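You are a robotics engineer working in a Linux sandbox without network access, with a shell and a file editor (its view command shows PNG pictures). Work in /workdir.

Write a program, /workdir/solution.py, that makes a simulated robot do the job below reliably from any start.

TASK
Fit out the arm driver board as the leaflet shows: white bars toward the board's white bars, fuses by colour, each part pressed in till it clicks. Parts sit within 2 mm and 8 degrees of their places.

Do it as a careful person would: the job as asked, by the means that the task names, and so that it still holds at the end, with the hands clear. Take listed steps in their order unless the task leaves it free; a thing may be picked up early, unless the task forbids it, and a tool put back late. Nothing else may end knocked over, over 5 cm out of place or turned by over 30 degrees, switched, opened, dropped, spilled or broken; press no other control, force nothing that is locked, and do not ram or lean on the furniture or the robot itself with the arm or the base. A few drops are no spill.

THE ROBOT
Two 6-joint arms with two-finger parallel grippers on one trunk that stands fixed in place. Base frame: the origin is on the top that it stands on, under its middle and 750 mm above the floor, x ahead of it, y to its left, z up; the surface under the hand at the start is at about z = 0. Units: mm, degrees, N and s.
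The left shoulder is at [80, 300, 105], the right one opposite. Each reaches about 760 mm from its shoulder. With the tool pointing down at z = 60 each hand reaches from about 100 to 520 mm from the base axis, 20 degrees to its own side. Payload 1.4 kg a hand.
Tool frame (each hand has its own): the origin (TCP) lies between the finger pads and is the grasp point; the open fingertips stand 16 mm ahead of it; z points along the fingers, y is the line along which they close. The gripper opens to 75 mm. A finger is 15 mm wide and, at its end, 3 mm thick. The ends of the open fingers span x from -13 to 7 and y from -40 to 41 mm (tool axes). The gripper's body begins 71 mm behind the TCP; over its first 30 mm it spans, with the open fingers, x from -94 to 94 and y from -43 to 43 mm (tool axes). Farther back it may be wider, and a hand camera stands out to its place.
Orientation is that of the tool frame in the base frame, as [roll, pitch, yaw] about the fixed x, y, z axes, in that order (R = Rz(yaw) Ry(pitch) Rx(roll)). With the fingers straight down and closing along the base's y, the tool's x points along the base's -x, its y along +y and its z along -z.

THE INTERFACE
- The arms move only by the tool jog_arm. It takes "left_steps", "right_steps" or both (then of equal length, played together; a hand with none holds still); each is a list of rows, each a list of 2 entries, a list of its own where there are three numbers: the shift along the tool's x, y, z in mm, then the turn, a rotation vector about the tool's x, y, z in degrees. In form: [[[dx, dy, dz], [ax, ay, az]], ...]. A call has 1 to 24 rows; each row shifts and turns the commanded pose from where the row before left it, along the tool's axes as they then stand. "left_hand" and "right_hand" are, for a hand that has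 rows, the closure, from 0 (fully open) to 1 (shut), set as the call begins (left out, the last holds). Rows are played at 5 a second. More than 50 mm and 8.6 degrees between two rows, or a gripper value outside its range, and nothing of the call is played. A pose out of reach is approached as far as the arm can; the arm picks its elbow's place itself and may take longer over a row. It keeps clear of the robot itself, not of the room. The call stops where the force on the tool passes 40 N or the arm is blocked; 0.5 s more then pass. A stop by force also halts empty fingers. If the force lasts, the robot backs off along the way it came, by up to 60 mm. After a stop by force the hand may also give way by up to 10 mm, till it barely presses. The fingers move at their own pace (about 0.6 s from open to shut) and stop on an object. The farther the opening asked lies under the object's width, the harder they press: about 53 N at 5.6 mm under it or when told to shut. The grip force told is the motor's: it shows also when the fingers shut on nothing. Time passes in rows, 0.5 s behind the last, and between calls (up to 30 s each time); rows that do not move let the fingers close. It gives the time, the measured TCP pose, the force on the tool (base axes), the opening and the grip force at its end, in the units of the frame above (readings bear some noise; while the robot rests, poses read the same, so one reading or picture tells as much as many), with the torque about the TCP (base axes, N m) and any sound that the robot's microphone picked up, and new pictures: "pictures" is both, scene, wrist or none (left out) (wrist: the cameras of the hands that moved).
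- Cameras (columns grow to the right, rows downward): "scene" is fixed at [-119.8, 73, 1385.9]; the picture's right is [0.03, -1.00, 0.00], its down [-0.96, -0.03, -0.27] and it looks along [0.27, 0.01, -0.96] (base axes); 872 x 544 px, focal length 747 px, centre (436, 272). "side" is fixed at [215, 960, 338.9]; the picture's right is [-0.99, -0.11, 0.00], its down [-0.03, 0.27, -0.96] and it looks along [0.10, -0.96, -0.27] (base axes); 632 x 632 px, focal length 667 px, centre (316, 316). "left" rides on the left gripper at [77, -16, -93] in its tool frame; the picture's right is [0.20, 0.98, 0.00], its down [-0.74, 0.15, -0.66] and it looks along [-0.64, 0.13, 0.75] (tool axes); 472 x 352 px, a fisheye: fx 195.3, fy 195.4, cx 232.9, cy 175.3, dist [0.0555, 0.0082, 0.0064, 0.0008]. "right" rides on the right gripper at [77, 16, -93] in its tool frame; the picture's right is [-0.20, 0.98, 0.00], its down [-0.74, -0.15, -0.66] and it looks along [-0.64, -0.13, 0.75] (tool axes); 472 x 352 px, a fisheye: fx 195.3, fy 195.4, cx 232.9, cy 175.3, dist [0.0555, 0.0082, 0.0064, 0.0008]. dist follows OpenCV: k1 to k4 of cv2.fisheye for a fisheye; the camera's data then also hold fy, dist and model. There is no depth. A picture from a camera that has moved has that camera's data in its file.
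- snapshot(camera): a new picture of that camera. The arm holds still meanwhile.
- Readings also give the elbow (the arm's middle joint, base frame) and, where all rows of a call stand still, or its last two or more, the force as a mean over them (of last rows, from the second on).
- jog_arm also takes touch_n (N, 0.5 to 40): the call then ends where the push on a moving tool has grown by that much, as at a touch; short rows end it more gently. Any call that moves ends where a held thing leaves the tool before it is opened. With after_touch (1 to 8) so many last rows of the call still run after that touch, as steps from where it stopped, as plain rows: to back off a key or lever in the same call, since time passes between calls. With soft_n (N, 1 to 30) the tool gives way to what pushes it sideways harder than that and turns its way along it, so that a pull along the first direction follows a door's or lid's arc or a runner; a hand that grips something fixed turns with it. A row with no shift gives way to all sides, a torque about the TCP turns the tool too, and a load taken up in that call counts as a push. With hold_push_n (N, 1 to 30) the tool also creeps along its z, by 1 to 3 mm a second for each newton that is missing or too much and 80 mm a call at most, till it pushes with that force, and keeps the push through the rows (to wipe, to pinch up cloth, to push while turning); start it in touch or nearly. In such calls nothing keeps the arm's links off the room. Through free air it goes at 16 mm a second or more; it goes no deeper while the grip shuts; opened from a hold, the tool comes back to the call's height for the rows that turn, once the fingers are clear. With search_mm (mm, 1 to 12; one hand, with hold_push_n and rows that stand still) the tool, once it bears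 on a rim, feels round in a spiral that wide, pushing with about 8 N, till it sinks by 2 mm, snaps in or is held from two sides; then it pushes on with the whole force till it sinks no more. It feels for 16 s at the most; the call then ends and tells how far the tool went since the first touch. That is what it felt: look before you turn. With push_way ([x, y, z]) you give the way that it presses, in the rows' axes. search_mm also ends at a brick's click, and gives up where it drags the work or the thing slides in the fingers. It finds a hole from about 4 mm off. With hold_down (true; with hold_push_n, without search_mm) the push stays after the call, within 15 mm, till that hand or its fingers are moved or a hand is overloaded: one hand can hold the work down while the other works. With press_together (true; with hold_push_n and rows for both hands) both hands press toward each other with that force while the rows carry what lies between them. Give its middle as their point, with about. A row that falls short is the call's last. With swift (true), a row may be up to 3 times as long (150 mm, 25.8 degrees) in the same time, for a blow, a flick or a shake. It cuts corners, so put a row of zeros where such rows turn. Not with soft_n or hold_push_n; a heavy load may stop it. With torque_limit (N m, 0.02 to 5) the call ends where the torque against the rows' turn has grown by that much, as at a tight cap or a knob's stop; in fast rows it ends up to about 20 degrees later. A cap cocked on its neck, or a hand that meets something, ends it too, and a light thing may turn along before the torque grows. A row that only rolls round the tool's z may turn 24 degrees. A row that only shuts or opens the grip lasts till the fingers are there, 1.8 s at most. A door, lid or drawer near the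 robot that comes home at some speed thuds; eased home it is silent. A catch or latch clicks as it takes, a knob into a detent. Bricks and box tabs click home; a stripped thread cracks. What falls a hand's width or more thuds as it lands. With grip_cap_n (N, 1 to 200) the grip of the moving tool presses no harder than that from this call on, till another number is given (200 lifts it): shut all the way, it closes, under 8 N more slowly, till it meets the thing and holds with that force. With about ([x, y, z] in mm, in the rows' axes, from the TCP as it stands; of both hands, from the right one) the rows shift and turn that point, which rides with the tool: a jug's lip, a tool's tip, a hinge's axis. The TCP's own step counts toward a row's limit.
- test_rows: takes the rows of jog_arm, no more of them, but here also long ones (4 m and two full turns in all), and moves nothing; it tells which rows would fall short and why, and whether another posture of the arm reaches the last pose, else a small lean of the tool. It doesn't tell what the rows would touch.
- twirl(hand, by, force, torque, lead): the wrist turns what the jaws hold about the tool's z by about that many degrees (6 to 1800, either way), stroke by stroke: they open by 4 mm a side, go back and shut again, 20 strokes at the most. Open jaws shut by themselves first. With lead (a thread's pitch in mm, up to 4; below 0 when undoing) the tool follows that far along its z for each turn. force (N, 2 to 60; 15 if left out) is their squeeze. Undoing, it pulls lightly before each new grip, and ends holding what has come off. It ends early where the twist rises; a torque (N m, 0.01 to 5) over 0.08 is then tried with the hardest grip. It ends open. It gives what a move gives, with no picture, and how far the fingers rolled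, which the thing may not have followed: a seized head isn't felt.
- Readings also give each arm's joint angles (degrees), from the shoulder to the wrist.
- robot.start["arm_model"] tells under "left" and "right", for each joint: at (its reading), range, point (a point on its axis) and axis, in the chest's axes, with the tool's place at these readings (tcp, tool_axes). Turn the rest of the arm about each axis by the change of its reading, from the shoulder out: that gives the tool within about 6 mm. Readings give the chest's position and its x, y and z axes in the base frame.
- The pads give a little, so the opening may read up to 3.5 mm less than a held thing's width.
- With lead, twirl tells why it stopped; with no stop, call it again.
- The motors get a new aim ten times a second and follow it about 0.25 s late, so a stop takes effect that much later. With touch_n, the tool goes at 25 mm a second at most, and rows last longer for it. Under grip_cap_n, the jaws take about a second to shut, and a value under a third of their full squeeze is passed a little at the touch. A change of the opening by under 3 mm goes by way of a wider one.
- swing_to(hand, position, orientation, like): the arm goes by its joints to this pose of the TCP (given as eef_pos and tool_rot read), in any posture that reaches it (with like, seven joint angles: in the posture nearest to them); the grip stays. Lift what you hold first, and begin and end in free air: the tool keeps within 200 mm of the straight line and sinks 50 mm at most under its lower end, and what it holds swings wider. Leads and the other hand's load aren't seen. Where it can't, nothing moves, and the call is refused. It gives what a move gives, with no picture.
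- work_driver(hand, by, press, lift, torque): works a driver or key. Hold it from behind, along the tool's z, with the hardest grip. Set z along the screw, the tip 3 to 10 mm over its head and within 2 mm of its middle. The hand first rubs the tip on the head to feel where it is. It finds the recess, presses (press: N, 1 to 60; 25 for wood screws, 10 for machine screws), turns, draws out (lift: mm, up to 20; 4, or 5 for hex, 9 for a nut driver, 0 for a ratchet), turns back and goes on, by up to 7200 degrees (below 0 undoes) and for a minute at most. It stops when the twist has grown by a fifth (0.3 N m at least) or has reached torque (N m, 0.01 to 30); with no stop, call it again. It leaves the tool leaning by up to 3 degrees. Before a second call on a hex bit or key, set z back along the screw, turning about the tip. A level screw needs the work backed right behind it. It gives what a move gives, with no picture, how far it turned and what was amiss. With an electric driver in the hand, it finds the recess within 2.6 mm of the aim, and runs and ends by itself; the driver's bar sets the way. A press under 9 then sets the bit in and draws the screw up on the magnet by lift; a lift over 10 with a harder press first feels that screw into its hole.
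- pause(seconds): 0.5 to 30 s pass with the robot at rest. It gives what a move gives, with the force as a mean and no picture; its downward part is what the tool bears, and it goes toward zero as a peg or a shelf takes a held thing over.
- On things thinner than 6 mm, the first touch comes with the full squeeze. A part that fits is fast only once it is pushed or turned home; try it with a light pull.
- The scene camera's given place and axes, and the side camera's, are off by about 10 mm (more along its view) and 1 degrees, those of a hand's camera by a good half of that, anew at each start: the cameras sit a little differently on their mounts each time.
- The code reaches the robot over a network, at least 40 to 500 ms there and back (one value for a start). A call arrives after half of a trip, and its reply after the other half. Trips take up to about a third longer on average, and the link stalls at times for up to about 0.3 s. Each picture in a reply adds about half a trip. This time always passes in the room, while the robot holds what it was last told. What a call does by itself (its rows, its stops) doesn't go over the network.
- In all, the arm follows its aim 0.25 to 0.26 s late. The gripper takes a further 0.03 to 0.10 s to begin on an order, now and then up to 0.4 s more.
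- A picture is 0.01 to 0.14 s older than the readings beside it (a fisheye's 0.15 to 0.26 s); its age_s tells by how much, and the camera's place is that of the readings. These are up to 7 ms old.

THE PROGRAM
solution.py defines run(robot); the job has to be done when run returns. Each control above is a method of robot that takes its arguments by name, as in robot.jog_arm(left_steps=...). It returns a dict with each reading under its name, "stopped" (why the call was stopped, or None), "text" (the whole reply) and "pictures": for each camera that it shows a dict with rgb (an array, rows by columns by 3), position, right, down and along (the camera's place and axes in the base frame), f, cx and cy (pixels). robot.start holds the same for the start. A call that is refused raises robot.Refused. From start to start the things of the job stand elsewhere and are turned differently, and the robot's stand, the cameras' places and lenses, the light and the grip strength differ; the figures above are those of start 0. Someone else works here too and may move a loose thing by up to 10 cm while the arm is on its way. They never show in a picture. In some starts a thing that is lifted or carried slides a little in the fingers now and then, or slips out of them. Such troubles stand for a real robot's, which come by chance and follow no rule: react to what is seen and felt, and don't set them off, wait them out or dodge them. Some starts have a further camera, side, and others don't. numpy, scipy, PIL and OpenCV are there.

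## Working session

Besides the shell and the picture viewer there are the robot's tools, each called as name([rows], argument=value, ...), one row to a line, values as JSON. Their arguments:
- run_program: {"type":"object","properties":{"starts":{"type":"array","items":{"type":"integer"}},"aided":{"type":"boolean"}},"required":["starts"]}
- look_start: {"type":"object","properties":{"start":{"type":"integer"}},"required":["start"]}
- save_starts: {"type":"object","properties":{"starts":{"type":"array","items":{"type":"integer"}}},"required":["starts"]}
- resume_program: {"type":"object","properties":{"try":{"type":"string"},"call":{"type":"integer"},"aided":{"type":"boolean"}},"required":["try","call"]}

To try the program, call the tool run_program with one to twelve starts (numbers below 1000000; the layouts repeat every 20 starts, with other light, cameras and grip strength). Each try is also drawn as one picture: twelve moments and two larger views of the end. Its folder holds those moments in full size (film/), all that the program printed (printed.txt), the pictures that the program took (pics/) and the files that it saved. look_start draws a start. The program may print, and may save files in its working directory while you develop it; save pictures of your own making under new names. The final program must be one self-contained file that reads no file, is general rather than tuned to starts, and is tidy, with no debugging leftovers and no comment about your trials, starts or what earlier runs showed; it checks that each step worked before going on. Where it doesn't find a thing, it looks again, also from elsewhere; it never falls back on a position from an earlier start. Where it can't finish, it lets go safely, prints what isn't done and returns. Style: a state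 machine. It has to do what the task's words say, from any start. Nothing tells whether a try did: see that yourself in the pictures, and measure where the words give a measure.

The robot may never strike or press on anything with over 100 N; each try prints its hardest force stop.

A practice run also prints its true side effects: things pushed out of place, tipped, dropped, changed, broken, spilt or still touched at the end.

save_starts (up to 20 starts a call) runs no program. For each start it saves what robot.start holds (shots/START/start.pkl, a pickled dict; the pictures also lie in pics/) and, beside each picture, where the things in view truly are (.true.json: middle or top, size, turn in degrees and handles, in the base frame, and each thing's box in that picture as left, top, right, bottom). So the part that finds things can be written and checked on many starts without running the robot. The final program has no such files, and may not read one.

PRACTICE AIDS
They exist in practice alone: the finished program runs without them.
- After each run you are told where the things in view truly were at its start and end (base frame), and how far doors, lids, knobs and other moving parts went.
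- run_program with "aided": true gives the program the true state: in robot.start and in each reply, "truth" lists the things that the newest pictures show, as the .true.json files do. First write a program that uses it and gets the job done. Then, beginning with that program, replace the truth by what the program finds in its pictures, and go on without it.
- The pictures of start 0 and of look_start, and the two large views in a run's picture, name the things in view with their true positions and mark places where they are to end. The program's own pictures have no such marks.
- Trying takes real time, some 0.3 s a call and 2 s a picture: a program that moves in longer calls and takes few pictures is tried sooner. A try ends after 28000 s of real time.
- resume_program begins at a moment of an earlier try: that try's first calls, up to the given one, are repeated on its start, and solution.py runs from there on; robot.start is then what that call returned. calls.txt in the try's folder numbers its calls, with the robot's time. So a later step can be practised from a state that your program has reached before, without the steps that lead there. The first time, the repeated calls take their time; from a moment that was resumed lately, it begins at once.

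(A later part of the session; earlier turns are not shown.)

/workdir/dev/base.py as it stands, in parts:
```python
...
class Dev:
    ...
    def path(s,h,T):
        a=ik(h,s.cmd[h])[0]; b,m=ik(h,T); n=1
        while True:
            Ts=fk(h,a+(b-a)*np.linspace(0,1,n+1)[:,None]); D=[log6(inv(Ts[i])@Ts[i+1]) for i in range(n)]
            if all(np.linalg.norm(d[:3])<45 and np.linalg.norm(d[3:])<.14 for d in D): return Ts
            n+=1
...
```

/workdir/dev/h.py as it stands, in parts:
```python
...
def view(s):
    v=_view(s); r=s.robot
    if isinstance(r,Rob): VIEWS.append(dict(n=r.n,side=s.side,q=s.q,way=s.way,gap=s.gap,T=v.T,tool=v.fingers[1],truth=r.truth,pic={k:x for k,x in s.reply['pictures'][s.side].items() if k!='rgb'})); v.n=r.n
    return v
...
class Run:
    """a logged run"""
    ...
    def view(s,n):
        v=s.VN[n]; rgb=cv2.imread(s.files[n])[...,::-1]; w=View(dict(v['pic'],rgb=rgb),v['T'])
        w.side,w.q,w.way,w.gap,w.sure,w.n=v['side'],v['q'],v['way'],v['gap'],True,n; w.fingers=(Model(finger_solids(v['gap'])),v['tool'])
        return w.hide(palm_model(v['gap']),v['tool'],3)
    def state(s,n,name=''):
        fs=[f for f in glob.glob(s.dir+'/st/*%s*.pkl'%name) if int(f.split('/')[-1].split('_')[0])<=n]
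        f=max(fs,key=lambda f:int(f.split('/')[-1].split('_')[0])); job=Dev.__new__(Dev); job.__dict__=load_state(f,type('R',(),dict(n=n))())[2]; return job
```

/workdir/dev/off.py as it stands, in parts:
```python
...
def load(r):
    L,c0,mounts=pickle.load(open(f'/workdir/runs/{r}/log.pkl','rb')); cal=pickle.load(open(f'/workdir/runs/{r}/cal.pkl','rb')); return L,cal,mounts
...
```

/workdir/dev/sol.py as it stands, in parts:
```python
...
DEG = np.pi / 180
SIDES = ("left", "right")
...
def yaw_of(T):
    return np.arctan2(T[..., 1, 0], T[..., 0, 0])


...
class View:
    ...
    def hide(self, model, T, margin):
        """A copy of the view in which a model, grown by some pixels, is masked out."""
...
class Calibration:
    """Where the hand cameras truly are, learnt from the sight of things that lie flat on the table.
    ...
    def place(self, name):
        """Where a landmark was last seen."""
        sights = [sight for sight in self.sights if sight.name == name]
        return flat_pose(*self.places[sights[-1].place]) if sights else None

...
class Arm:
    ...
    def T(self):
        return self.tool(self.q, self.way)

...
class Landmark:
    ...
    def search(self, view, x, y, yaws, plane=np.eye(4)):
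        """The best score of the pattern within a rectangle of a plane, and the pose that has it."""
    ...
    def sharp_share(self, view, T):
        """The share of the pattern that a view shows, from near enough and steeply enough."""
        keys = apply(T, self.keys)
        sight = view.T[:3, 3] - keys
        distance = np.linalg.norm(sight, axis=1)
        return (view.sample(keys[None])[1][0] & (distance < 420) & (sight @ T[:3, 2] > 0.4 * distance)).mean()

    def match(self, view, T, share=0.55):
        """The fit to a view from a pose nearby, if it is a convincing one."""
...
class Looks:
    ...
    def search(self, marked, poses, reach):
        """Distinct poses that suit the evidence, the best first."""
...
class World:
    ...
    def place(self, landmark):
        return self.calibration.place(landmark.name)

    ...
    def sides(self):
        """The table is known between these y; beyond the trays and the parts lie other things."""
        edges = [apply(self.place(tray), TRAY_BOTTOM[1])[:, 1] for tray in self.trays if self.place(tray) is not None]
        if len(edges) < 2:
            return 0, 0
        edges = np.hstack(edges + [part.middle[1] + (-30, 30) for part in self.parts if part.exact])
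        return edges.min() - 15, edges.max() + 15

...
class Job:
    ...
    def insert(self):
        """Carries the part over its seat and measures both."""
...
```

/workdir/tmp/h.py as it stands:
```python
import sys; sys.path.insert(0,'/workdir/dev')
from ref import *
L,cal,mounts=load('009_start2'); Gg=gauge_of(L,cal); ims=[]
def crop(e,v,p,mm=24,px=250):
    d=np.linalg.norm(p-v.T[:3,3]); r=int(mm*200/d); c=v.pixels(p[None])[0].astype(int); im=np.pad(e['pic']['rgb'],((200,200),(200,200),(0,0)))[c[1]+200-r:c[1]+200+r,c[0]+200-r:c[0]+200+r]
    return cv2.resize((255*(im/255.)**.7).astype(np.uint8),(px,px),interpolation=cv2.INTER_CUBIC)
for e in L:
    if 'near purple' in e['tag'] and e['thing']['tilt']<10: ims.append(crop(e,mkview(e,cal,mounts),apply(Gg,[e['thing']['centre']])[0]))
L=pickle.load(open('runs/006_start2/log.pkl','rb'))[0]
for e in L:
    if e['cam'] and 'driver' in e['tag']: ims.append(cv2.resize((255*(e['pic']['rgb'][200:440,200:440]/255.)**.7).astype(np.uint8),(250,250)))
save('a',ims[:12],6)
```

run_program(starts=[41,43,45,48,50,51,54,56,58,59], aided=true)

```text
start 41: the program ran to its end; ended at 331 s after 77 calls; force stops 0; side effects: none; picture: runs/024_start41/film.png
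truly, at the start (base frame, mm): arm driver board middle [308.0, 91.0, 13.0], turned -90.0 degrees; purple driver module middle [129.0, 189.0, 14.0], turned -67.0 degrees; purple driver module middle [386.0, 259.0, 16.0], turned 107.0 degrees; purple driver module middle [474.0, 160.0, 14.0], turned -93.0 degrees; purple driver module middle [194.0, 191.0, 14.0], turned -97.0 degrees; black processor module middle [372.0, 510.0, 13.0], turned -116.0 degrees; blue display module middle [219.0, 436.0, 12.0], turned -21.0 degrees; orange relay middle [487.0, -129.0, 21.0], turned -5.0 degrees; green terminal plug middle [423.0, 96.0, 12.0], turned -137.0 degrees; orange relay middle [406.0, -68.0, 21.0], turned -11.0 degrees; green terminal plug middle [561.0, -216.0, 12.0], turned 91.0 degrees; red fuse middle [229.0, -186.0, 6.0], turned -43.0 degrees; blue fuse middle [229.0, -276.0, 6.0], turned -76.0 degrees; yellow fuse middle [181.0, -150.0, 2.0], turned -128.0 degrees; modules tray middle [333.0, 399.0, 21.0], turned -90.0 degrees; fuses and relays tray middle [360.0, -175.0, 21.0], turned -90.0 degrees
truly, at the end (base frame, mm): arm driver board middle [308.0, 91.0, 13.0], turned -90.0 degrees; purple driver module middle [129.0, 189.0, 14.0], turned -67.0 degrees; purple driver module middle [386.0, 259.0, 16.0], turned 107.0 degrees; purple driver module middle [474.0, 160.0, 14.0], turned -93.0 degrees; purple driver module middle [194.0, 191.0, 14.0], turned -97.0 degrees; black processor module middle [372.0, 510.0, 13.0], turned -116.0 degrees; blue display module middle [219.0, 436.0, 12.0], turned -21.0 degrees; orange relay middle [487.0, -129.0, 21.0], turned -5.0 degrees; green terminal plug middle [423.0, 96.0, 12.0], turned -137.0 degrees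; orange relay middle [406.0, -68.0, 21.0], turned -11.0 degrees; green terminal plug middle [561.0, -216.0, 12.0], turned 91.0 degrees; red fuse middle [229.0, -186.0, 6.0], turned -43.0 degrees; blue fuse middle [229.0, -276.0, 6.0], turned -76.0 degrees; yellow fuse middle [181.0, -150.0, 2.0], turned -128.0 degrees; modules tray middle [333.0, 399.0, 21.0], turned -90.0 degrees; red plug middle [250.0, -448.0, 10.0], turned -180.0 degrees
Not fitted: display, processor, driver, driver, driver, driver, red fuse, blue fuse, yellow fuse, plug, plug, relay, relay
77 calls, cpu 89 rss 319 seats 0; 34 setbacks: 29 disp no way to its seat as it lie; 29 disp decide: no place to put it d; 33 disp no way to its seat as it lie; 33 disp decide: no place to put it d; 37 disp no way to its seat as it lie; 37 disp decide: no place to put it d; 39 proc no way to its seat as it lie; 39 proc decide: no place to put it d; 41 proc no way to its seat as it lie; 41 proc decide: no place to put it d; 45 proc no way to its seat as it lie; 45 proc decide: no place to put it d; 48 disp no way to its seat as it lie; 48 disp decide: no place to put it d

start 43: the program ran to its end; ended at 1847 s after 571 calls; force stops 1, the hardest at 44 N; side effects: none; picture: runs/024_start43/film.png
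truly, at the start (base frame, mm): arm driver board middle [366.0, -63.0, 13.0], turned -19.0 degrees; purple driver module middle [228.0, 151.0, 18.0], turned 48.0 degrees; purple driver module middle [106.0, -58.0, 14.0], turned 18.0 degrees; purple driver module middle [568.0, 214.0, 14.0], turned 55.0 degrees; purple driver module middle [383.0, 353.0, 18.0], turned -127.0 degrees; black processor module middle [332.0, 112.0, 11.0], turned -5.0 degrees; blue display module middle [197.0, 68.0, 8.0], turned 173.0 degrees; orange relay middle [343.0, -355.0, 21.0], turned 2.0 degrees; green terminal plug middle [181.0, -255.0, 12.0], turned 28.0 degrees; orange relay middle [325.0, -468.0, 21.0], turned -163.0 degrees; green terminal plug middle [285.0, -195.0, 16.0], turned -64.0 degrees; red fuse middle [347.0, -460.0, 6.0], turned -59.0 degrees; blue fuse middle [173.0, -369.0, 2.0], turned 43.0 degrees; yellow fuse middle [239.0, -458.0, 6.0], turned 118.0 degrees; modules tray middle [338.0, 253.0, 21.0], turned -85.0 degrees; blue plug middle [212.0, -599.0, 9.0], turned -180.0 degrees
truly, at the end (base frame, mm): arm driver board middle [366.0, -62.0, 13.0], turned -19.0 degrees; purple driver module middle [442.0, -45.0, 32.0], turned -18.0 degrees; purple driver module middle [317.0, -2.0, 32.0], turned -19.0 degrees; purple driver module middle [401.0, -31.0, 32.0], turned -19.0 degrees; purple driver module middle [359.0, -17.0, 31.0], turned -19.0 degrees; black processor module middle [311.0, -50.0, 25.0], turned -19.0 degrees; blue display module middle [367.0, -69.0, 25.0], turned -19.0 degrees; orange relay middle [437.0, -94.0, 34.0], turned -19.0 degrees; green terminal plug middle [412.0, -130.0, 28.0], turned -20.0 degrees; orange relay middle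 [405.0, -82.0, 34.0], turned -20.0 degrees; green terminal plug middle [375.0, -116.0, 28.0], turned -18.0 degrees; red fuse middle [282.0, -84.0, 28.0], turned -19.0 degrees; blue fuse middle [310.0, -94.0, 28.0], turned -19.0 degrees; yellow fuse middle [339.0, -104.0, 28.0], turned -19.0 degrees; blue t-shirt middle [311.0, 522.0, 28.0], its own corners (two of the hem, then the upper outer ends) [[252.0, 470.0, 2.0], [290.0, 558.0, 1.0], [369.0, 458.0, 1.0], [327.0, 475.0, 37.0]], the middle of its top edge [335.0, 485.0, 29.0], 22% lying open; red plug middle [250.0, -598.0, 10.0], turned -180.0 degrees
All parts are fitted.
571 calls, cpu 404 rss 464 seats 13; 12 setbacks: 90 driv the board or the part has sh; 136 driv it did not click; 138 driv it has to be held otherwise; 245 red  the fingers did not get to t; 250 red  it is not where it was; 269 red  the fingers did not get to t; 274 red  it is not where it was; 295 red  set_down: stopped in row 7 (; 296 red  it slipped out of the finger; 347 blue set_down: stopped in row 4 (; 392 blue the fingers did not get to t; 483 plug the board or the part has sh

start 45: the program ran to its end; ended at 1608 s after 583 calls; force stops 0; side effects: none; picture: runs/024_start45/film.png
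truly, at the start (base frame, mm): arm driver board middle [254.0, 49.0, 13.0], turned -10.0 degrees; purple driver module middle [434.0, 216.0, 18.0], turned -46.0 degrees; purple driver module middle [231.0, 295.0, 18.0], turned -16.0 degrees; purple driver module middle [287.0, 304.0, 18.0], turned 90.0 degrees; purple driver module middle [379.0, 420.0, 18.0], turned 10.0 degrees; black processor module middle [269.0, 401.0, 12.0], turned -104.0 degrees; blue display module middle [493.0, 309.0, 8.0], turned 24.0 degrees; orange relay middle [122.0, -165.0, 17.0], turned -124.0 degrees; green terminal plug middle [102.0, -39.0, 12.0], turned -138.0 degrees; orange relay middle [394.0, -117.0, 21.0], turned 163.0 degrees; green terminal plug middle [424.0, -272.0, 16.0], turned -8.0 degrees; red fuse middle [206.0, -288.0, 6.0], turned 91.0 degrees; blue fuse middle [208.0, -352.0, 6.0], turned -180.0 degrees; yellow fuse middle [241.0, -170.0, 6.0], turned -55.0 degrees; modules tray middle [310.0, 325.0, 21.0], turned -90.0 degrees; fuses and relays tray middle [310.0, -225.0, 21.0], turned -90.0 degrees
truly, at the end (base frame, mm): arm driver board middle [254.0, 49.0, 13.0], turned -10.0 degrees; purple driver module middle [326.0, 78.0, 32.0], turned -10.0 degrees; purple driver module middle [282.0, 85.0, 32.0], turned -11.0 degrees; purple driver module middle [239.0, 93.0, 32.0], turned -10.0 degrees; purple driver module middle [196.0, 100.0, 32.0], turned -10.0 degrees; black processor module middle [197.0, 52.0, 26.0], turned -10.0 degrees; blue display module middle [256.0, 42.0, 26.0], turned -9.0 degrees; orange relay middle [295.0, 36.0, 34.0], turned -10.0 degrees; green terminal plug middle [271.0, -3.0, 28.0], turned -9.0 degrees; orange relay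 middle [330.0, 30.0, 34.0], turned -9.0 degrees; green terminal plug middle [311.0, -10.0, 28.0], turned -11.0 degrees; red fuse middle [174.0, 14.0, 28.0], turned 170.0 degrees; blue fuse middle [204.0, 9.0, 28.0], turned 170.0 degrees; yellow fuse middle [233.0, 4.0, 28.0], turned 170.0 degrees; red plug middle [244.0, -498.0, 10.0], turned 180.0 degrees; green plug middle [282.0, -497.0, 11.0], turned 180.0 degrees
All parts are fitted.
583 calls, cpu 324 rss 479 seats 13; 11 setbacks: 32 disp it cannot be taken where it ; 41 disp it cannot be taken where it ; 69 disp it did not click; 83 disp it did not click; 115 proc it did not click; 266 red  it cannot be taken where it ; 352 blue the fingers did not get to t; 489 plug it did not click; 520 rela it did not click; 529 rela it did not click; 540 rela it did not click

start 48: the program ran to its end; ended at 1834 s after 583 calls; force stops 0; side effects: none; picture: runs/024_start48/film.png
truly, at the start (base frame, mm): arm driver board middle [320.0, -98.0, 13.0], turned -90.0 degrees; purple driver module middle [395.0, 85.0, 18.0], turned 94.0 degrees; purple driver module middle [175.0, 99.0, 14.0], turned 87.0 degrees; purple driver module middle [407.0, 149.0, 18.0], turned -129.0 degrees; purple driver module middle [162.0, 14.0, 14.0], turned -155.0 degrees; black processor module middle [304.0, 276.0, 12.0], turned -144.0 degrees; blue display module middle [451.0, -104.0, 8.0], turned 14.0 degrees; orange relay middle [419.0, -347.0, 21.0], turned 19.0 degrees; green terminal plug middle [181.0, -158.0, 12.0], turned -5.0 degrees; orange relay middle [315.0, -254.0, 21.0], turned 149.0 degrees; green terminal plug middle [490.0, -444.0, 16.0], turned -1.0 degrees; red fuse middle [304.0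, -393.0, 6.0], turned 6.0 degrees; blue fuse middle [153.0, -449.0, 2.0], turned 139.0 degrees; yellow fuse middle [229.0, -364.0, 6.0], turned 81.0 degrees; fuses and relays tray middle [360.0, -375.0, 21.0], turned -90.0 degrees; modules tray middle [360.0, 175.0, 21.0], turned -90.0 degrees
truly, at the end (base frame, mm): arm driver board middle [320.0, -98.0, 13.0], turned -90.0 degrees; purple driver module middle [363.0, -164.0, 32.0], turned -89.0 degrees; purple driver module middle [362.0, -76.0, 32.0], turned -89.0 degrees; purple driver module middle [361.0, -32.0, 31.0], turned -90.0 degrees; purple driver module middle [362.0, -120.0, 32.0], turned -90.0 degrees; black processor module middle [314.0, -42.0, 26.0], turned -89.0 degrees; blue display module middle [314.0, -101.0, 25.0], turned -89.0 degrees; orange relay middle [315.0, -141.0, 34.0], turned -89.0 degrees; green terminal plug middle [272.0, -124.0, 28.0], turned -90.0 degrees; orange relay middle [315.0, -176.0, 34.0], turned -91.0 degrees; green terminal plug middle [273.0, -164.0, 28.0], turned -91.0 degrees; red fuse middle [272.0, -26.0, 28.0], turned -90.0 degrees; blue fuse middle [272.0, -56.0, 28.0], turned -90.0 degrees; yellow fuse middle [272.0, -87.0, 28.0], turned 90.0 degrees; blue t-shirt middle [311.0, 472.0, 28.0], its own corners (two of the hem, then the upper outer ends) [[252.0, 420.0, 2.0], [290.0, 508.0, 1.0], [369.0, 408.0, 1.0], [327.0, 425.0, 37.0]], the middle of its top edge [335.0, 435.0, 29.0], 22% lying open; fuses and relays tray middle [355.0, -377.0, 21.0], turned -90.0 degrees
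All parts are fitted.
583 calls, cpu 328 rss 389 seats 13; 15 setbacks: 113 driv it is not where it was; 157 driv it has to be held otherwise; 190 driv it did not click; 201 driv it did not click; 215 driv it did not click; 229 driv it did not click; 243 driv it did not click; 256 driv it did not click; 270 driv it did not click; 284 driv it did not click; 293 driv it did not click; 295 driv it has to be held otherwise; 296 driv it cannot go on as it is hel; 412 yell set_down: no free way

start 50: the program ran to its end; ended at 2420 s after 714 calls; force stops 0; side effects: none; picture: runs/024_start50/film.png
truly, at the start (base frame, mm): arm driver board middle [276.0, -189.0, 13.0], turned -85.0 degrees; purple driver module middle [309.0, 126.0, 18.0], turned -28.0 degrees; purple driver module middle [307.0, 30.0, 18.0], turned -18.0 degrees; purple driver module middle [177.0, 108.0, 14.0], turned 161.0 degrees; purple driver module middle [319.0, 194.0, 19.0], turned 126.0 degrees; black processor module middle [396.0, 151.0, 12.0], turned 134.0 degrees; blue display module middle [458.0, 142.0, 12.0], turned -80.0 degrees; orange relay middle [431.0, -266.0, 17.0], turned -40.0 degrees; green terminal plug middle [176.0, -352.0, 12.0], turned -179.0 degrees; orange relay middle [386.0, -584.0, 21.0], turned -163.0 degrees; green terminal plug middle [241.0, -441.0, 16.0], turned -100.0 degrees; red fuse middle [230.0, -494.0, 6.0], turned 27.0 degrees; blue fuse middle [275.0, -596.0, 6.0], turned -102.0 degrees; yellow fuse middle [288.0, -439.0, 6.0], turned 76.0 degrees; blue t-shirt middle [311.0, 372.0, 28.0], its own corners (two of the hem, then the upper outer ends) [[252.0, 320.0, 2.0], [290.0, 408.0, 1.0], [369.0, 308.0, 1.0],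 [327.0, 325.0, 37.0]], the middle of its top edge [335.0, 335.0, 29.0], 22% lying open; fuses and relays tray middle [360.0, -475.0, 21.0], turned -90.0 degrees
truly, at the end (base frame, mm): arm driver board middle [275.0, -189.0, 13.0], turned -85.0 degrees; purple driver module middle [315.0, -164.0, 31.0], turned -84.0 degrees; purple driver module middle [318.0, -208.0, 31.0], turned -85.0 degrees; purple driver module middle [311.0, -120.0, 32.0], turned -85.0 degrees; purple driver module middle [322.0, -252.0, 32.0], turned -85.0 degrees; black processor module middle [265.0, -134.0, 26.0], turned -85.0 degrees; blue display module middle [270.0, -193.0, 25.0], turned -84.0 degrees; orange relay middle [273.0, -232.0, 34.0], turned -85.0 degrees; green terminal plug middle [233.0, -259.0, 28.0], turned -86.0 degrees; orange relay middle [276.0, -268.0, 34.0], turned -85.0 degrees; green terminal plug middle [230.0, -219.0, 28.0], turned -86.0 degrees; red fuse middle [222.0, -121.0, 28.0], turned -85.0 degrees; blue fuse middle [224.0, -151.0, 28.0], turned 95.0 degrees; yellow fuse middle [227.0, -181.0, 28.0], turned 95.0 degrees; blue t-shirt middle [311.0, 372.0, 28.0], its own corners (two of the hem, then the upper outer ends) [[252.0, 320.0, 2.0], [290.0, 408.0, 1.0], [369.0, 308.0, 1.0], [327.0, 325.0, 37.0]], the middle of its top edge [335.0, 335.0, 29.0], 22% lying open; fuses and relays tray middle [360.0, -476.0, 21.0], turned -90.0 degrees
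All parts are fitted.
714 calls, cpu 454 rss 439 seats 13; 26 setbacks: 102 proc it did not click; 104 proc it has to be held otherwise; 117 proc it did not click; 171 driv it has to be held otherwise; 215 driv it did not click; 217 driv it has to be held otherwise; 228 driv it has to be held otherwise; 290 red  it is not where it was; 300 red  it is not where it was; 408 blue it has to be held otherwise; 423 blue it did not click; 434 blue it did not click; 436 blue it has to be held otherwise; 450 blue it did not click

start 51: the program ran to its end; ended at 1757 s after 596 calls; force stops 0; side effects: none; picture: runs/024_start51/film.png
truly, at the start (base frame, mm): arm driver board middle [320.0, 0.0, 13.0], turned -90.0 degrees; purple driver module middle [277.0, 366.0, 18.0], turned 26.0 degrees; purple driver module middle [163.0, 330.0, 14.0], turned -37.0 degrees; purple driver module middle [148.0, 84.0, 14.0], turned 124.0 degrees; purple driver module middle [341.0, 339.0, 18.0], turned 120.0 degrees; black processor module middle [451.0, -29.0, 8.0], turned -14.0 degrees; blue display module middle [162.0, 211.0, 8.0], turned -171.0 degrees; orange relay middle [451.0, -92.0, 17.0], turned -137.0 degrees; green terminal plug middle [494.0, -302.0, 16.0], turned 111.0 degrees; orange relay middle [393.0, -160.0, 21.0], turned -103.0 degrees; green terminal plug middle [437.0, -167.0, 16.0], turned -76.0 degrees; red fuse middle [160.0, -233.0, 2.0], turned -71.0 degrees; blue fuse middle [223.0, -373.0, 10.0], turned 118.0 degrees; yellow fuse middle [247.0, -169.0, 6.0], turned -124.0 degrees; modules tray middle [360.0, 275.0, 21.0], turned -90.0 degrees; fuses and relays tray middle [360.0, -275.0, 21.0], turned -90.0 degrees
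truly, at the end (base frame, mm): arm driver board middle [320.0, 0.0, 13.0], turned -90.0 degrees; purple driver module middle [362.0, -66.0, 32.0], turned -91.0 degrees; purple driver module middle [362.0, 66.0, 32.0], turned -90.0 degrees; purple driver module middle [362.0, 22.0, 32.0], turned -90.0 degrees; purple driver module middle [362.0, -22.0, 32.0], turned -89.0 degrees; black processor module middle [314.0, 56.0, 25.0], turned -90.0 degrees; blue display module middle [314.0, -3.0, 25.0], turned -90.0 degrees; orange relay middle [314.0, -78.0, 34.0], turned -91.0 degrees; green terminal plug middle [272.0, -66.0, 28.0], turned -91.0 degrees; orange relay middle [314.0, -43.0, 34.0], turned -89.0 degrees; green terminal plug middle [272.0, -26.0, 28.0], turned -89.0 degrees; red fuse middle [272.0, 72.0, 28.0], turned 90.0 degrees; blue fuse middle [272.0, 43.0, 28.0], turned 90.0 degrees; yellow fuse middle [272.0, 12.0, 28.0], turned 90.0 degrees; red plug middle [250.0, -548.0, 10.0], turned -180.0 degrees; blue plug middle [212.0, -549.0, 9.0], turned -180.0 degrees
All parts are fitted.
596 calls, cpu 334 rss 446 seats 13; 9 setbacks: 183 driv it did not click; 260 red  it has to be held otherwise; 291 blue the fingers did not get to t; 302 blue the fingers stopped at 0.0 m; 332 blue the fingers did not get to t; 373 blue it did not click; 375 blue it has to be held otherwise; 382 blue it has to be held otherwise; 396 blue it did not click

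start 54: the program ran to its end; ended at 1508 s after 501 calls; force stops 0; side effects: none; picture: runs/024_start54/film.png
truly, at the start (base frame, mm): arm driver board middle [315.0, -126.0, 13.0], turned 2.0 degrees; purple driver module middle [435.0, -1.0, 14.0], turned 14.0 degrees; purple driver module middle [336.0, -4.0, 14.0], turned -160.0 degrees; purple driver module middle [416.0, 260.0, 18.0], turned 149.0 degrees; purple driver module middle [385.0, 74.0, 18.0], turned 96.0 degrees; black processor module middle [354.0, 152.0, 13.0], turned -117.0 degrees; blue display module middle [158.0, 114.0, 8.0], turned -5.0 degrees; orange relay middle [399.0, -496.0, 21.0], turned -128.0 degrees; green terminal plug middle [162.0, -376.0, 12.0], turned -165.0 degrees; orange relay middle [456.0, -104.0, 17.0], turned -84.0 degrees; green terminal plug middle [161.0, -488.0, 12.0], turned 37.0 degrees; red fuse middle [279.0, -390.0, 6.0], turned -179.0 degrees; blue fuse middle [159.0, -435.0, 2.0], turned 134.0 degrees; yellow fuse middle [205.0, -244.0, 8.0], turned -90.0 degrees; fuses and relays tray middle [360.0, -375.0, 21.0], turned -90.0 degrees; modules tray middle [360.0, 175.0, 21.0], turned -90.0 degrees
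truly, at the end (base frame, mm): arm driver board middle [315.0, -126.0, 13.0], turned 2.0 degrees; purple driver module middle [292.0, -86.0, 31.0], turned 1.0 degrees; purple driver module middle [248.0, -87.0, 32.0], turned 2.0 degrees; purple driver module middle [380.0, -83.0, 31.0], turned 3.0 degrees; purple driver module middle [336.0, -84.0, 32.0], turned 3.0 degrees; black processor module middle [260.0, -134.0, 25.0], turned 2.0 degrees; blue display module middle [318.0, -132.0, 25.0], turned 1.0 degrees; orange relay middle [393.0, -129.0, 34.0], turned 1.0 degrees; green terminal plug middle [383.0, -172.0, 28.0], turned 2.0 degrees; orange relay middle [358.0, -130.0, 34.0], turned 2.0 degrees; green terminal plug middle [343.0, -173.0, 28.0], turned 3.0 degrees; red fuse middle [244.0, -177.0, 28.0], turned -178.0 degrees; blue fuse middle [274.0, -175.0, 28.0], turned 2.0 degrees; yellow fuse middle [305.0, -174.0, 28.0], turned -178.0 degrees; blue t-shirt middle [311.0, 472.0, 28.0], its own corners (two of the hem, then the upper outer ends) [[252.0, 420.0, 2.0], [290.0, 508.0, 1.0], [369.0, 408.0, 1.0], [327.0, 425.0, 37.0]], the middle of its top edge [335.0, 435.0, 29.0], 22% lying open; red plug middle [250.0, -648.0, 10.0], turned -180.0 degrees
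All parts are fitted.
501 calls, cpu 304 rss 461 seats 13; 9 setbacks: 127 driv it is not where it was; 151 driv it did not click; 212 red  no way to its seat as it is ; 307 yell the fingers did not get to t; 318 yell the fingers did not get to t; 322 yell it cannot be taken where it ; 347 yell it is not where it was; 363 yell it is held another way round; 363 yell no way to its seat as it is

start 56: the program ran to its end; ended at 1530 s after 479 calls; force stops 0; side effects: none; picture: runs/024_start56/film.png
truly, at the start (base frame, mm): arm driver board middle [304.0, 5.0, 13.0], turned -90.0 degrees; purple driver module middle [230.0, 371.0, 18.0], turned 159.0 degrees; purple driver module middle [280.0, 165.0, 18.0], turned -99.0 degrees; purple driver module middle [488.0, 308.0, 18.0], turned -17.0 degrees; purple driver module middle [175.0, 133.0, 14.0], turned 30.0 degrees; black processor module middle [233.0, 278.0, 12.0], turned -99.0 degrees; blue display module middle [411.0, 335.0, 12.0], turned -15.0 degrees; orange relay middle [430.0, 42.0, 17.0], turned -88.0 degrees; green terminal plug middle [413.0, -157.0, 16.0], turned 139.0 degrees; orange relay middle [433.0, -338.0, 21.0], turned -130.0 degrees; green terminal plug middle [280.0, -174.0, 16.0], turned 74.0 degrees; red fuse middle [249.0, -223.0, 6.0], turned 9.0 degrees; blue fuse middle [272.0, -287.0, 6.0], turned 69.0 degrees; yellow fuse middle [247.0, -159.0, 6.0], turned -169.0 degrees; modules tray middle [360.0, 275.0, 21.0], turned -90.0 degrees; fuses and relays tray middle [336.0, -260.0, 21.0], turned -93.0 degrees
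truly, at the end (base frame, mm): arm driver board middle [304.0, 5.0, 13.0], turned -90.0 degrees; purple driver module middle [345.0, -61.0, 32.0], turned -90.0 degrees; purple driver module middle [346.0, 27.0, 32.0], turned -90.0 degrees; purple driver module middle [345.0, -18.0, 32.0], turned -90.0 degrees; purple driver module middle [346.0, 71.0, 32.0], turned -89.0 degrees; black processor module middle [299.0, 61.0, 25.0], turned -90.0 degrees; blue display module middle [298.0, 2.0, 25.0], turned -91.0 degrees; orange relay middle [298.0, -37.0, 34.0], turned -91.0 degrees; green terminal plug middle [256.0, -20.0, 28.0], turned -91.0 degrees; orange relay middle [298.0, -73.0, 34.0], turned -90.0 degrees; green terminal plug middle [256.0, -60.0, 28.0], turned -91.0 degrees; red fuse middle [257.0, 78.0, 28.0], turned -90.0 degrees; blue fuse middle [257.0, 48.0, 28.0], turned -90.0 degrees; yellow fuse middle [256.0, 18.0, 28.0], turned -90.0 degrees; red plug middle [250.0, -548.0, 10.0], turned -180.0 degrees; blue plug middle [212.0, -549.0, 9.0], turned -180.0 degrees
All parts are fitted.
479 calls, cpu 337 rss 441 seats 13; 7 setbacks: 98 driv it did not click; 127 driv it did not click; 203 driv it did not click; 209 driv it did not click; 318 blue it has to be held otherwise; 357 yell it has to be held otherwise; 366 yell it did not click

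start 58: the program ran to its end; ended at 1525 s after 557 calls; force stops 0; side effects: none; picture: runs/024_start58/film.png
truly, at the start (base frame, mm): arm driver board middle [303.0, -5.0, 13.0], turned -95.0 degrees; purple driver module middle [382.0, 179.0, 18.0], turned 125.0 degrees; purple driver module middle [458.0, 371.0, 18.0], turned -84.0 degrees; purple driver module middle [166.0, 121.0, 14.0], turned 16.0 degrees; purple driver module middle [304.0, 170.0, 18.0], turned 123.0 degrees; black processor module middle [159.0, 298.0, 8.0], turned -62.0 degrees; blue display module middle [208.0, 222.0, 10.0], turned -105.0 degrees; orange relay middle [439.0, -247.0, 21.0], turned 101.0 degrees; green terminal plug middle [224.0, -291.0, 16.0], turned 15.0 degrees; orange relay middle [394.0, -248.0, 21.0], turned 0.0 degrees; green terminal plug middle [439.0, -61.0, 12.0], turned -178.0 degrees; red fuse middle [175.0, -239.0, 2.0], turned 22.0 degrees; blue fuse middle [243.0, -345.0, 6.0], turned -135.0 degrees; yellow fuse middle [252.0, -178.0, 6.0], turned 2.0 degrees; modules tray middle [360.0, 275.0, 21.0], turned -90.0 degrees; fuses and relays tray middle [360.0, -275.0, 21.0], turned -90.0 degrees
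truly, at the end (base frame, mm): arm driver board middle [303.0, -4.0, 13.0], turned -96.0 degrees; purple driver module middle [337.0, -74.0, 32.0], turned -95.0 degrees; purple driver module middle [342.0, -30.0, 32.0], turned -97.0 degrees; purple driver module middle [345.0, 14.0, 32.0], turned -95.0 degrees; purple driver module middle [350.0, 57.0, 32.0], turned -95.0 degrees; black processor module middle [302.0, 52.0, 25.0], turned -96.0 degrees; blue display module middle [296.0, -7.0, 25.0], turned -95.0 degrees; orange relay middle [292.0, -46.0, 34.0], turned -96.0 degrees; green terminal plug middle [248.0, -65.0, 28.0], turned -96.0 degrees; orange relay middle [289.0, -81.0, 34.0], turned -95.0 degrees; green terminal plug middle [252.0, -25.0, 28.0], turned -95.0 degrees; red fuse middle [262.0, 72.0, 28.0], turned 84.0 degrees; blue fuse middle [259.0, 43.0, 28.0], turned 84.0 degrees; yellow fuse middle [256.0, 12.0, 28.0], turned 84.0 degrees; red plug middle [250.0, -548.0, 10.0], turned -180.0 degrees; blue plug middle [212.0, -549.0, 9.0], turned -180.0 degrees
All parts are fitted.
557 calls, cpu 279 rss 484 seats 13; 14 setbacks: 241 red  it did not click; 252 red  it did not click; 262 red  it did not click; 344 yell it has to be held otherwise; 357 yell it did not click; 358 yell the board has moved; 371 yell it did not click; 377 yell it did not click; 389 yell it did not click; 390 yell the board has moved; 403 yell it did not click; 405 yell it has to be held otherwise; 406 yell it cannot go on as it is hel; 542 rela it did not click

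start 59: the program ran to its end; ended at 1643 s after 497 calls; force stops 0; side effects: none; picture: runs/024_start59/film.png
truly, at the start (base frame, mm): arm driver board middle [295.0, -92.0, 13.0], turned -95.0 degrees; purple driver module middle [398.0, 113.0, 18.0], turned -174.0 degrees; purple driver module middle [471.0, 141.0, 18.0], turned 157.0 degrees; purple driver module middle [387.0, 201.0, 19.0], turned -45.0 degrees; purple driver module middle [473.0, -161.0, 14.0], turned -51.0 degrees; black processor module middle [155.0, 93.0, 8.0], turned 102.0 degrees; blue display module middle [309.0, 295.0, 12.0], turned -162.0 degrees; orange relay middle [242.0, -496.0, 21.0], turned -52.0 degrees; green terminal plug middle [416.0, -20.0, 12.0], turned 26.0 degrees; orange relay middle [332.0, -328.0, 21.0], turned 0.0 degrees; green terminal plug middle [437.0, -356.0, 16.0], turned 13.0 degrees; red fuse middle [173.0, -359.0, 2.0], turned 15.0 degrees; blue fuse middle [201.0, -421.0, 7.0], turned -104.0 degrees; yellow fuse middle [234.0, -308.0, 6.0], turned -76.0 degrees; fuses and relays tray middle [360.0, -375.0, 21.0], turned -90.0 degrees; modules tray middle [360.0, 175.0, 21.0], turned -90.0 degrees
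truly, at the end (base frame, mm): arm driver board middle [296.0, -92.0, 13.0], turned -95.0 degrees; purple driver module middle [339.0, -74.0, 32.0], turned -96.0 degrees; purple driver module middle [331.0, -161.0, 32.0], turned -95.0 degrees; purple driver module middle [335.0, -117.0, 32.0], turned -95.0 degrees; purple driver module middle [343.0, -30.0, 32.0], turned -96.0 degrees; black processor module middle [295.0, -35.0, 26.0], turned -96.0 degrees; blue display module middle [289.0, -94.0, 25.0], turned -96.0 degrees; orange relay middle [282.0, -168.0, 34.0], turned -96.0 degrees; green terminal plug middle [242.0, -153.0, 28.0], turned -96.0 degrees; orange relay middle [286.0, -134.0, 34.0], turned -94.0 degrees; green terminal plug middle [245.0, -113.0, 28.0], turned -97.0 degrees; red fuse middle [254.0, -16.0, 28.0], turned -95.0 degrees; blue fuse middle [252.0, -46.0, 28.0], turned -95.0 degrees; yellow fuse middle [249.0, -75.0, 28.0], turned -95.0 degrees; blue t-shirt middle [311.0, 472.0, 28.0], its own corners (two of the hem, then the upper outer ends) [[252.0, 420.0, 2.0], [290.0, 508.0, 1.0], [369.0, 408.0, 1.0], [327.0, 425.0, 37.0]], the middle of its top edge [335.0, 435.0, 29.0], 22% lying open; red plug middle [250.0, -648.0, 10.0], turned -180.0 degrees
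All parts are fitted.
497 calls, cpu 296 rss 519 seats 13; 3 setbacks: 173 driv it did not click; 183 driv it did not click; 262 blue the fingers stopped at 0.0 m
```

```bash
cd /workdir; head -60 runs/024_start41/dev.txt | cut -c1-170; export OMP_NUM_THREADS=1; python3 - <<'E'
import sys; sys.path.insert(0,'dev')
from h import *
r=Run('024_start41'); job=r.state(29,'decide'); w=job.world
for l in (w.board,*w.trays): T=w.place(l); print(l.name,T[:3,3],yaw_of(T)/DEG)
print('leaflet',w.leaflet, w.sides())
print([(s.name[:3],s.side[0],s.place) for s in job.calibration.sights]); print(job.calibration.places)
for s in SIDES: print(job.calibration.errors[s]/Calibration.SIGMA)
E
```

```text
[0 0s cpu 1 real 0,115M] survey 
     processor [373.38 510.11  15.42] 680
     display [219.01 437.55  10.17] 606
     driver [385.98 259.68  15.03] 183
[27 104s cpu 41 real 288,293M] choose 
[27 104s cpu 41 real 288,293M] locate display
   measure display [218.75 438.68  10.78] sup 0.74 merit 2377 col 0.37 tilt 1 rivals 0
[29 140s cpu 45 real 349,271M] decide display
   ** 29 no way to its seat as it lies
   ** 29 decide: no place to put it down
[29 140s cpu 46 real 351,281M] recover display
[31 146s cpu 46 real 359,281M] choose display
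[31 146s cpu 46 real 359,281M] locate display
   measure display [218.59 438.6   11.49] sup 0.73 merit 2581 col 0.33 tilt 1 rivals 0
[33 154s cpu 48 real 384,281M] decide display
   ** 33 no way to its seat as it lies
   ** 33 decide: no place to put it down
[33 154s cpu 49 real 386,281M] recover display
[35 161s cpu 49 real 393,281M] choose display
[35 161s cpu 49 real 393,281M] locate display
   measure display [219.59 438.28  10.91] sup 0.74 merit 2594 col 0.26 tilt 1 rivals 0
[37 169s cpu 51 real 414,281M] decide display
   ** 37 no way to its seat as it lies
   ** 37 decide: no place to put it down
[37 169s cpu 51 real 416,281M] recover display
[37 169s cpu 51 real 416,281M] choose display
[37 169s cpu 51 real 416,281M] locate processor
   measure processor [372.13 512.91  15.33] sup 0.75 merit 4338 col 0.45 tilt 3 rivals 0
[39 178s cpu 54 real 440,281M] decide processor
   ** 39 no way to its seat as it lies
   ** 39 decide: no place to put it down
[39 178s cpu 54 real 442,281M] recover processor
[39 178s cpu 54 real 442,281M] choose processor
[39 178s cpu 54 real 442,281M] locate processor
   measure processor [372.55 513.45  15.25] sup 0.73 merit 4114 col 0.44 tilt 3 rivals 0
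[41 187s cpu 57 real 461,281M] decide processor
   ** 41 no way to its seat as it lies
   ** 41 decide: no place to put it down
[41 187s cpu 57 real 462,281M] recover processor
[43 192s cpu 57 real 470,281M] choose processor
[43 192s cpu 57 real 470,281M] locate processor
   measure processor [371.66 512.26  14.87] sup 0.76 merit 4132 col 0.36 tilt 1 rivals 0
[45 201s cpu 60 real 492,282M] decide processor
   ** 45 no way to its seat as it lies
   ** 45 decide: no place to put it down
[45 201s cpu 60 real 493,282M] recover processor
[46 206s cpu 60 real 501,282M] choose processor
[46 206s cpu 60 real 501,282M] locate display
   measure display [218.46 437.8   11.76] sup 0.76 merit 2728 col 0.35 tilt 1 rivals 0
[48 215s cpu 62 real 519,282M] decide display
   ** 48 no way to its seat as it lies
   ** 48 decide: no place to put it down
[48 215s cpu 63 real 520,282M] recover display
[50 221s cpu 63 real 531,282M] choose display
[50 221s cpu 63 real 531,282M] locate display
   measure display [218.91 438.95  11.35] sup 0.72 merit 2508 col 0.35 tilt 0 rivals 0
[52 227s cpu 66 real 550,282M] decide display
   ** 52 no way to its seat as it lies
   ** 52 decide: no place to put it down
[52 227s cpu 66 real 551,282M] recover display
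board [306.4   93.34   0.  ] -90.23280105364978
modules tray [334.21 402.9    0.  ] -90.2852785413335
fuse tray [308.47 409.68   0.  ] 95.85935323176564
leaflet [[  0.   1.   0. 510.]
 [ -1.   0.   0.  90.]
 [  0.   0.   1.   0.]
 [  0.   0.   0.   1.]] (np.float64(243.16304421230325), np.float64(576.2066051273569))
[('mod', 'l', 0), ('boa', 'l', 2), ('mod', 'l', 0), ('boa', 'l', 2), ('boa', 'l', 2), ('mod', 'l', 0), ('mod', 'l', 0), ('fus', 'l', 3), ('boa', 'r', 2), ('boa', 'r', 2), ('boa', 'r', 2), ('mod', 'r', 0), ('boa', 'l', 2), ('boa', 'l', 2), ('boa', 'l', 2), ('mod', 'l', 0), ('mod', 'l', 0)]
[[334.21 402.9   -1.58]
 [331.24 408.05   1.55]
 [306.4   93.34  -1.57]
 [308.47 409.68   1.67]
 [253.7  336.06   4.7 ]]
[-0.1   0.35 -0.25  0.15 -0.46  0.24  0.12 -0.2   0.05 -0.29 -1.18 -0.21 -0.11 -0.08 -3.43  0.72  0.54  0.6  -0.07 -0.25  0.14 -0.28  1.11  1.55  0.   -0.08 -0.27  0.54
  0.12  0.  ]
[ 0.1  -0.35 -0.03 -0.47 -0.03 -0.41 -0.21 -0.21  0.12  0.4   1.25 -1.31  0.88 -0.27  0.67  0.87 -0.17 -0.04 -0.62  0.23  0.53 -0.38 -0.05  0.03  0.   -0.53 -0.03 -0.3
  0.02  0.  ]
```

View /workdir/runs/024_start41/film.png

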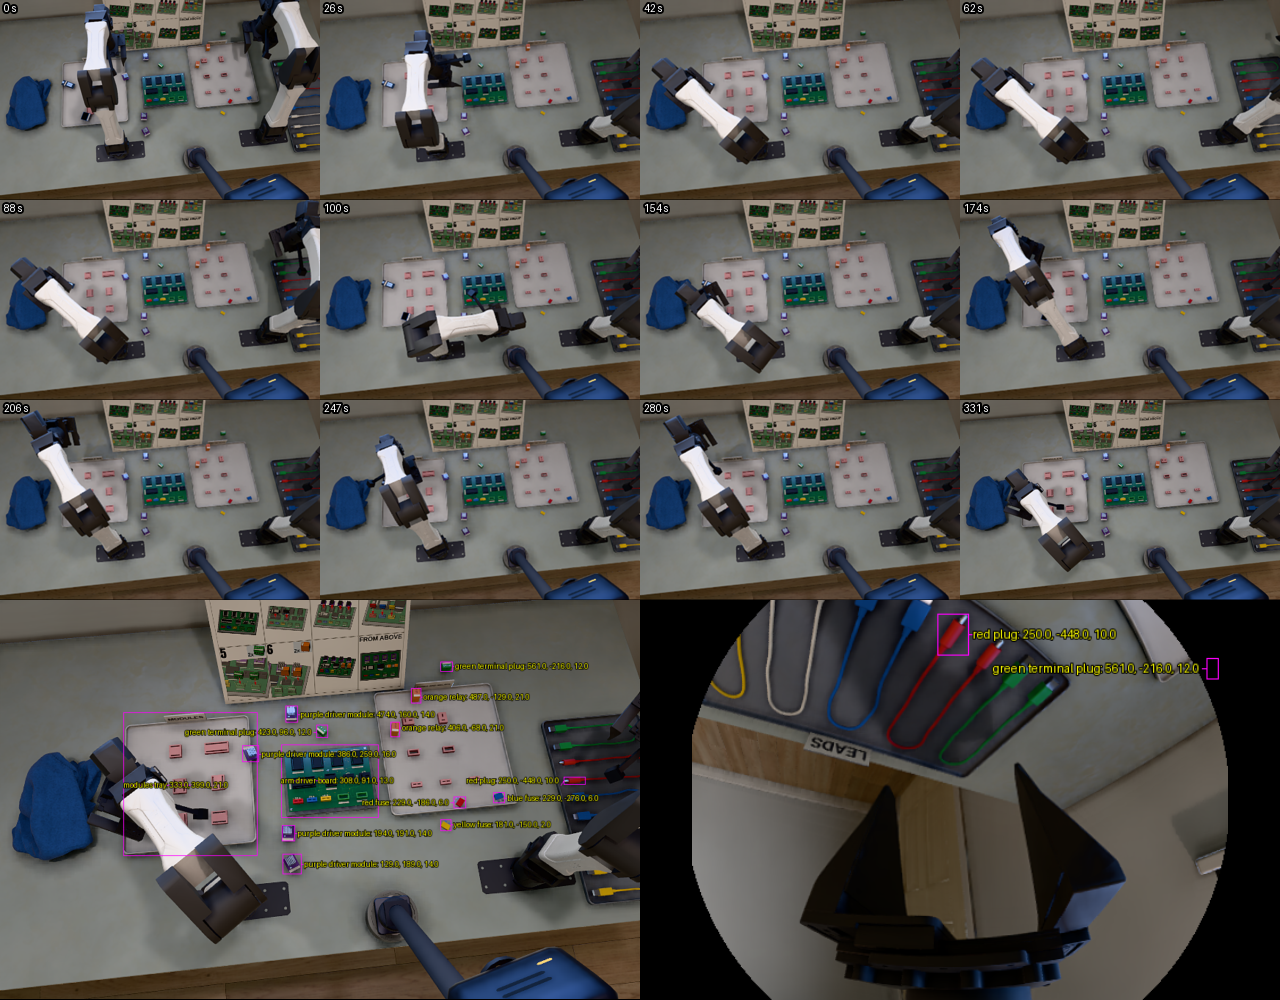

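```bash
cd /workdir; export OMP_NUM_THREADS=1 OPENBLAS_NUM_THREADS=1; cat > tmp/t1.py <<'E'
import sys; sys.path.insert(0,'dev')
from h import *
import json
out=[]
for name in sys.argv[2:]:
    r=Run(name); job=r.state(40,'choose'); w=job.world
    tr={}
    for v in r.V[:30]:
        for t in v['truth']:
            if 'tray' in t['name'] and 'yaw' in t: tr.setdefault('mod' if 'modules' in t['name'] else 'fus',(t['centre'][:2],t['yaw']))
    for n in sorted(r.VN)[:15]:
        if n not in r.files: continue
        v=r.view(n); v=v.hide(*v.fingers,12)
        for l in w.trays:
            score,T=l.search(v,(120,520),(-650,550),np.arange(0,360,6)*DEG)
            f=l.match(v,T) if score>0.15 else None
            if f and l.name[:3] in tr:
                c,yaw=tr[l.name[:3]]; ok=np.linalg.norm(f.T[:2,3]-c)<35 and abs((yaw_of(f.T)/DEG-yaw+180)%360-180)<10
                out.append((name,n,l.name[:3],ok,score,f.agreement,f.share,f.support,f.merit,l.sharp_share(v,f.T),f.T[:3,3]))
pickle.dump(out,open(sys.argv[1],'wb'))
E
time (python3 tmp/t1.py tmp/e1a.pkl 024_start41 024_start43 024_start45 024_start48 024_start50 023_start24 023_start35 023_start22 & python3 tmp/t1.py tmp/e1b.pkl 024_start51 024_start54 024_start56 024_start58 024_start59 023_start27 023_start29 023_start33; wait)
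python3 - <<'E'
import pickle,numpy as np
np.set_printoptions(precision=2,suppress=True,linewidth=190)
o=pickle.load(open('/workdir/tmp/e1a.pkl','rb'))+pickle.load(open('/workdir/tmp/e1b.pkl','rb'))
for k in ('mod','fus'):
    a=np.array([x[4:10] for x in o if x[2]==k and x[3]]); print(k,len(a),'score ag share sup merit sharp'); print(np.percentile(a,[0,10,50,100],axis=0))
for x in o:
    if not x[3]: print(x[:3],np.array(x[4:10]),x[10].round())
E
```

```text
mod 27 score ag share sup merit sharp
[[   0.38    0.74    0.34    0.59 3256.1     0.67]
 [   0.51    0.76    0.41    0.62 5805.9     0.67]
 [   0.64    0.84    0.58    0.67 8281.66    0.83]
 [   0.88    0.9     0.73    0.77 9759.86    1.  ]]
fus 21 score ag share sup merit sharp
[[   0.32    0.71    0.41    0.67 2764.3     0.69]
 [   0.42    0.72    0.45    0.69 3015.19    0.85]
 [   0.57    0.78    0.54    0.72 4461.31    1.  ]
 [   0.75    0.84    0.66    0.76 6583.53    1.  ]]Traceback (most recent call last):
  File "/workdir/tmp/t1.py", line 6, in <module>
    r=Run(name); job=r.state(40,'choose'); w=job.world
                     ~~~~~~~^^^^^^^^^^^^^
  File "/workdir/dev/h.py", line 105, in state
    f=max(fs,key=lambda f:int(f.split('/')[-1].split('_')[0])); job=Dev.__new__(Dev); job.__dict__=load_state(f,type('R',(),dict(n=n))())[2]; return job
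ValueError: max() iterable argument is empty

real	0m43.476s
user	1m11.546s
sys	0m1.346s
Traceback (most recent call last):
  File "<stdin>", line 7, in <module>
IndexError: tuple index out of range
```

```bash
cd /workdir; export OMP_NUM_THREADS=1 OPENBLAS_NUM_THREADS=1; sed -i "s/job=r.state(40,'choose'); w=job.world/w=World(None)/" tmp/t1.py
time (python3 tmp/t1.py tmp/e1a.pkl 024_start41 024_start43 024_start45 024_start48 024_start50 023_start24 023_start35 023_start22 & python3 tmp/t1.py tmp/e1b.pkl 024_start51 024_start54 024_start56 024_start58 024_start59 023_start27 023_start29 023_start33; wait)
python3 - <<'E'
import pickle,numpy as np
np.set_printoptions(precision=2,suppress=True,linewidth=190)
o=pickle.load(open('/workdir/tmp/e1a.pkl','rb'))+pickle.load(open('/workdir/tmp/e1b.pkl','rb'))
for k in ('mod','fus'):
    a=np.array([x[4:10] for x in o if x[2]==k and x[3]]); print(k,len(a),'score ag share sup merit sharp'); print(np.percentile(a,[0,10,50,100],axis=0))
for x in o:
    if not x[3]: print(x[:3],np.array(x[4:10]),x[10].round())
print([x[:3] for x in o if x[0] in('024_start41','023_start24')])
E
head -24 runs/023_start24/dev.txt | cut -c1-100
```

```text
mod 54 score ag share sup merit sharp
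[[   0.38    0.74    0.34    0.53 3256.1     0.67]
 [   0.47    0.76    0.43    0.61 5699.03    0.67]
 [   0.63    0.83    0.57    0.67 7301.3     0.83]
 [   0.88    0.9     0.73    0.79 9759.86    1.  ]]
fus 44 score ag share sup merit sharp
[[   0.25    0.56    0.07    0.57 1170.61    0.62]
 [   0.35    0.68    0.4     0.67 2807.76    0.69]
 [   0.54    0.76    0.51    0.72 4348.04    0.92]
 [   0.75    0.86    0.7     0.78 6583.53    1.  ]]
('024_start43', 15, 'mod') [  0.26   0.39   0.32   0.26 285.56   0.67] [ 284. -284.  -12.]
('024_start50', 5, 'fus') [  0.6    0.44   0.12   0.43 864.56   0.77] [356. 109.  19.]
('023_start35', 4, 'fus') [  0.4    0.4    0.11   0.44 814.53   0.77] [333. 264.  27.]
('024_start51', 4, 'fus') [  0.55   0.47   0.1    0.5  815.98   0.62] [343. 232.  24.]
('024_start56', 4, 'fus') [  0.61   0.48   0.09   0.53 927.54   0.77] [370. 224.   3.]
('024_start56', 11, 'mod') [   0.52    0.62    0.32    0.6  2568.66    0.67] [257. 232.  -4.]
('024_start58', 4, 'fus') [   0.57    0.54    0.16    0.61 1521.97    0.69] [346. 233.  -7.]
('023_start27', 5, 'fus') [  0.49   0.45   0.08   0.41 636.23   0.85] [337.  69.  -3.]
[('024_start41', 4, 'mod'), ('024_start41', 5, 'mod'), ('024_start41', 8, 'mod'), ('024_start41', 13, 'fus'), ('024_start41', 14, 'fus'), ('024_start41', 16, 'fus'), ('024_start41', 17, 'fus'), ('023_start24', 5, 'mod'), ('023_start24', 6, 'mod'), ('023_start24', 9, 'mod')]
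[0 0s cpu 1 real 0,115M] survey 
   ** 18 the board or a tray was not found
[18 63s cpu 14 real 112,194M] survey 
     processor [167.5   56.09   9.01] 638
     blue fuse [ 157.37 -478.17    2.9 ] 460
     yellow fuse [ 180.25 -313.86    1.7 ] 340
     plug [ 281.73 -565.6    16.37] 334
     red fuse [ 227.58 -426.06    6.3 ] 334
     driver [293.27  48.81  17.83] 331
     driver [327.7  142.61  17.56] 313
     plug [ 469.24 -392.38   14.91] 296
     driver [237.57 -45.32  19.92] 292
     driver [353.56  51.44  18.81] 270
     display [473.9  175.23   9.07] 253
     relay [ 424.71 -591.72   20.79] 170
     relay [ 430.04 -133.88   15.73] 140
[47 179s cpu 58 real 377,282M] choose 
[47 179s cpu 58 real 377,282M] locate display
   measure display [473.2  174.58  10.92] sup 0.73 merit 2165 col 0.30 tilt 1 rivals 0
[49 215s cpu 60 real 422,282M] decide display
   plan 3.6 down[ 210. -121.] | l w33 g12 c0.5 p[-7.  0. 22.] z[ 0.5  0.  -0.9] | l w33 g12 c0.5 p[-
[49 215s cpu 63 real 425,282M] hover display
   50 hover d[ 2.01  0.12 -1.3  -1.34 -3.09 -0.04] ag 0.70 ex 641 sup 0.76 merit 1464
      twins [1470. -212. -247. -145.]
real	0m47.865s
user	1m31.542s
sys	0m1.161s
```

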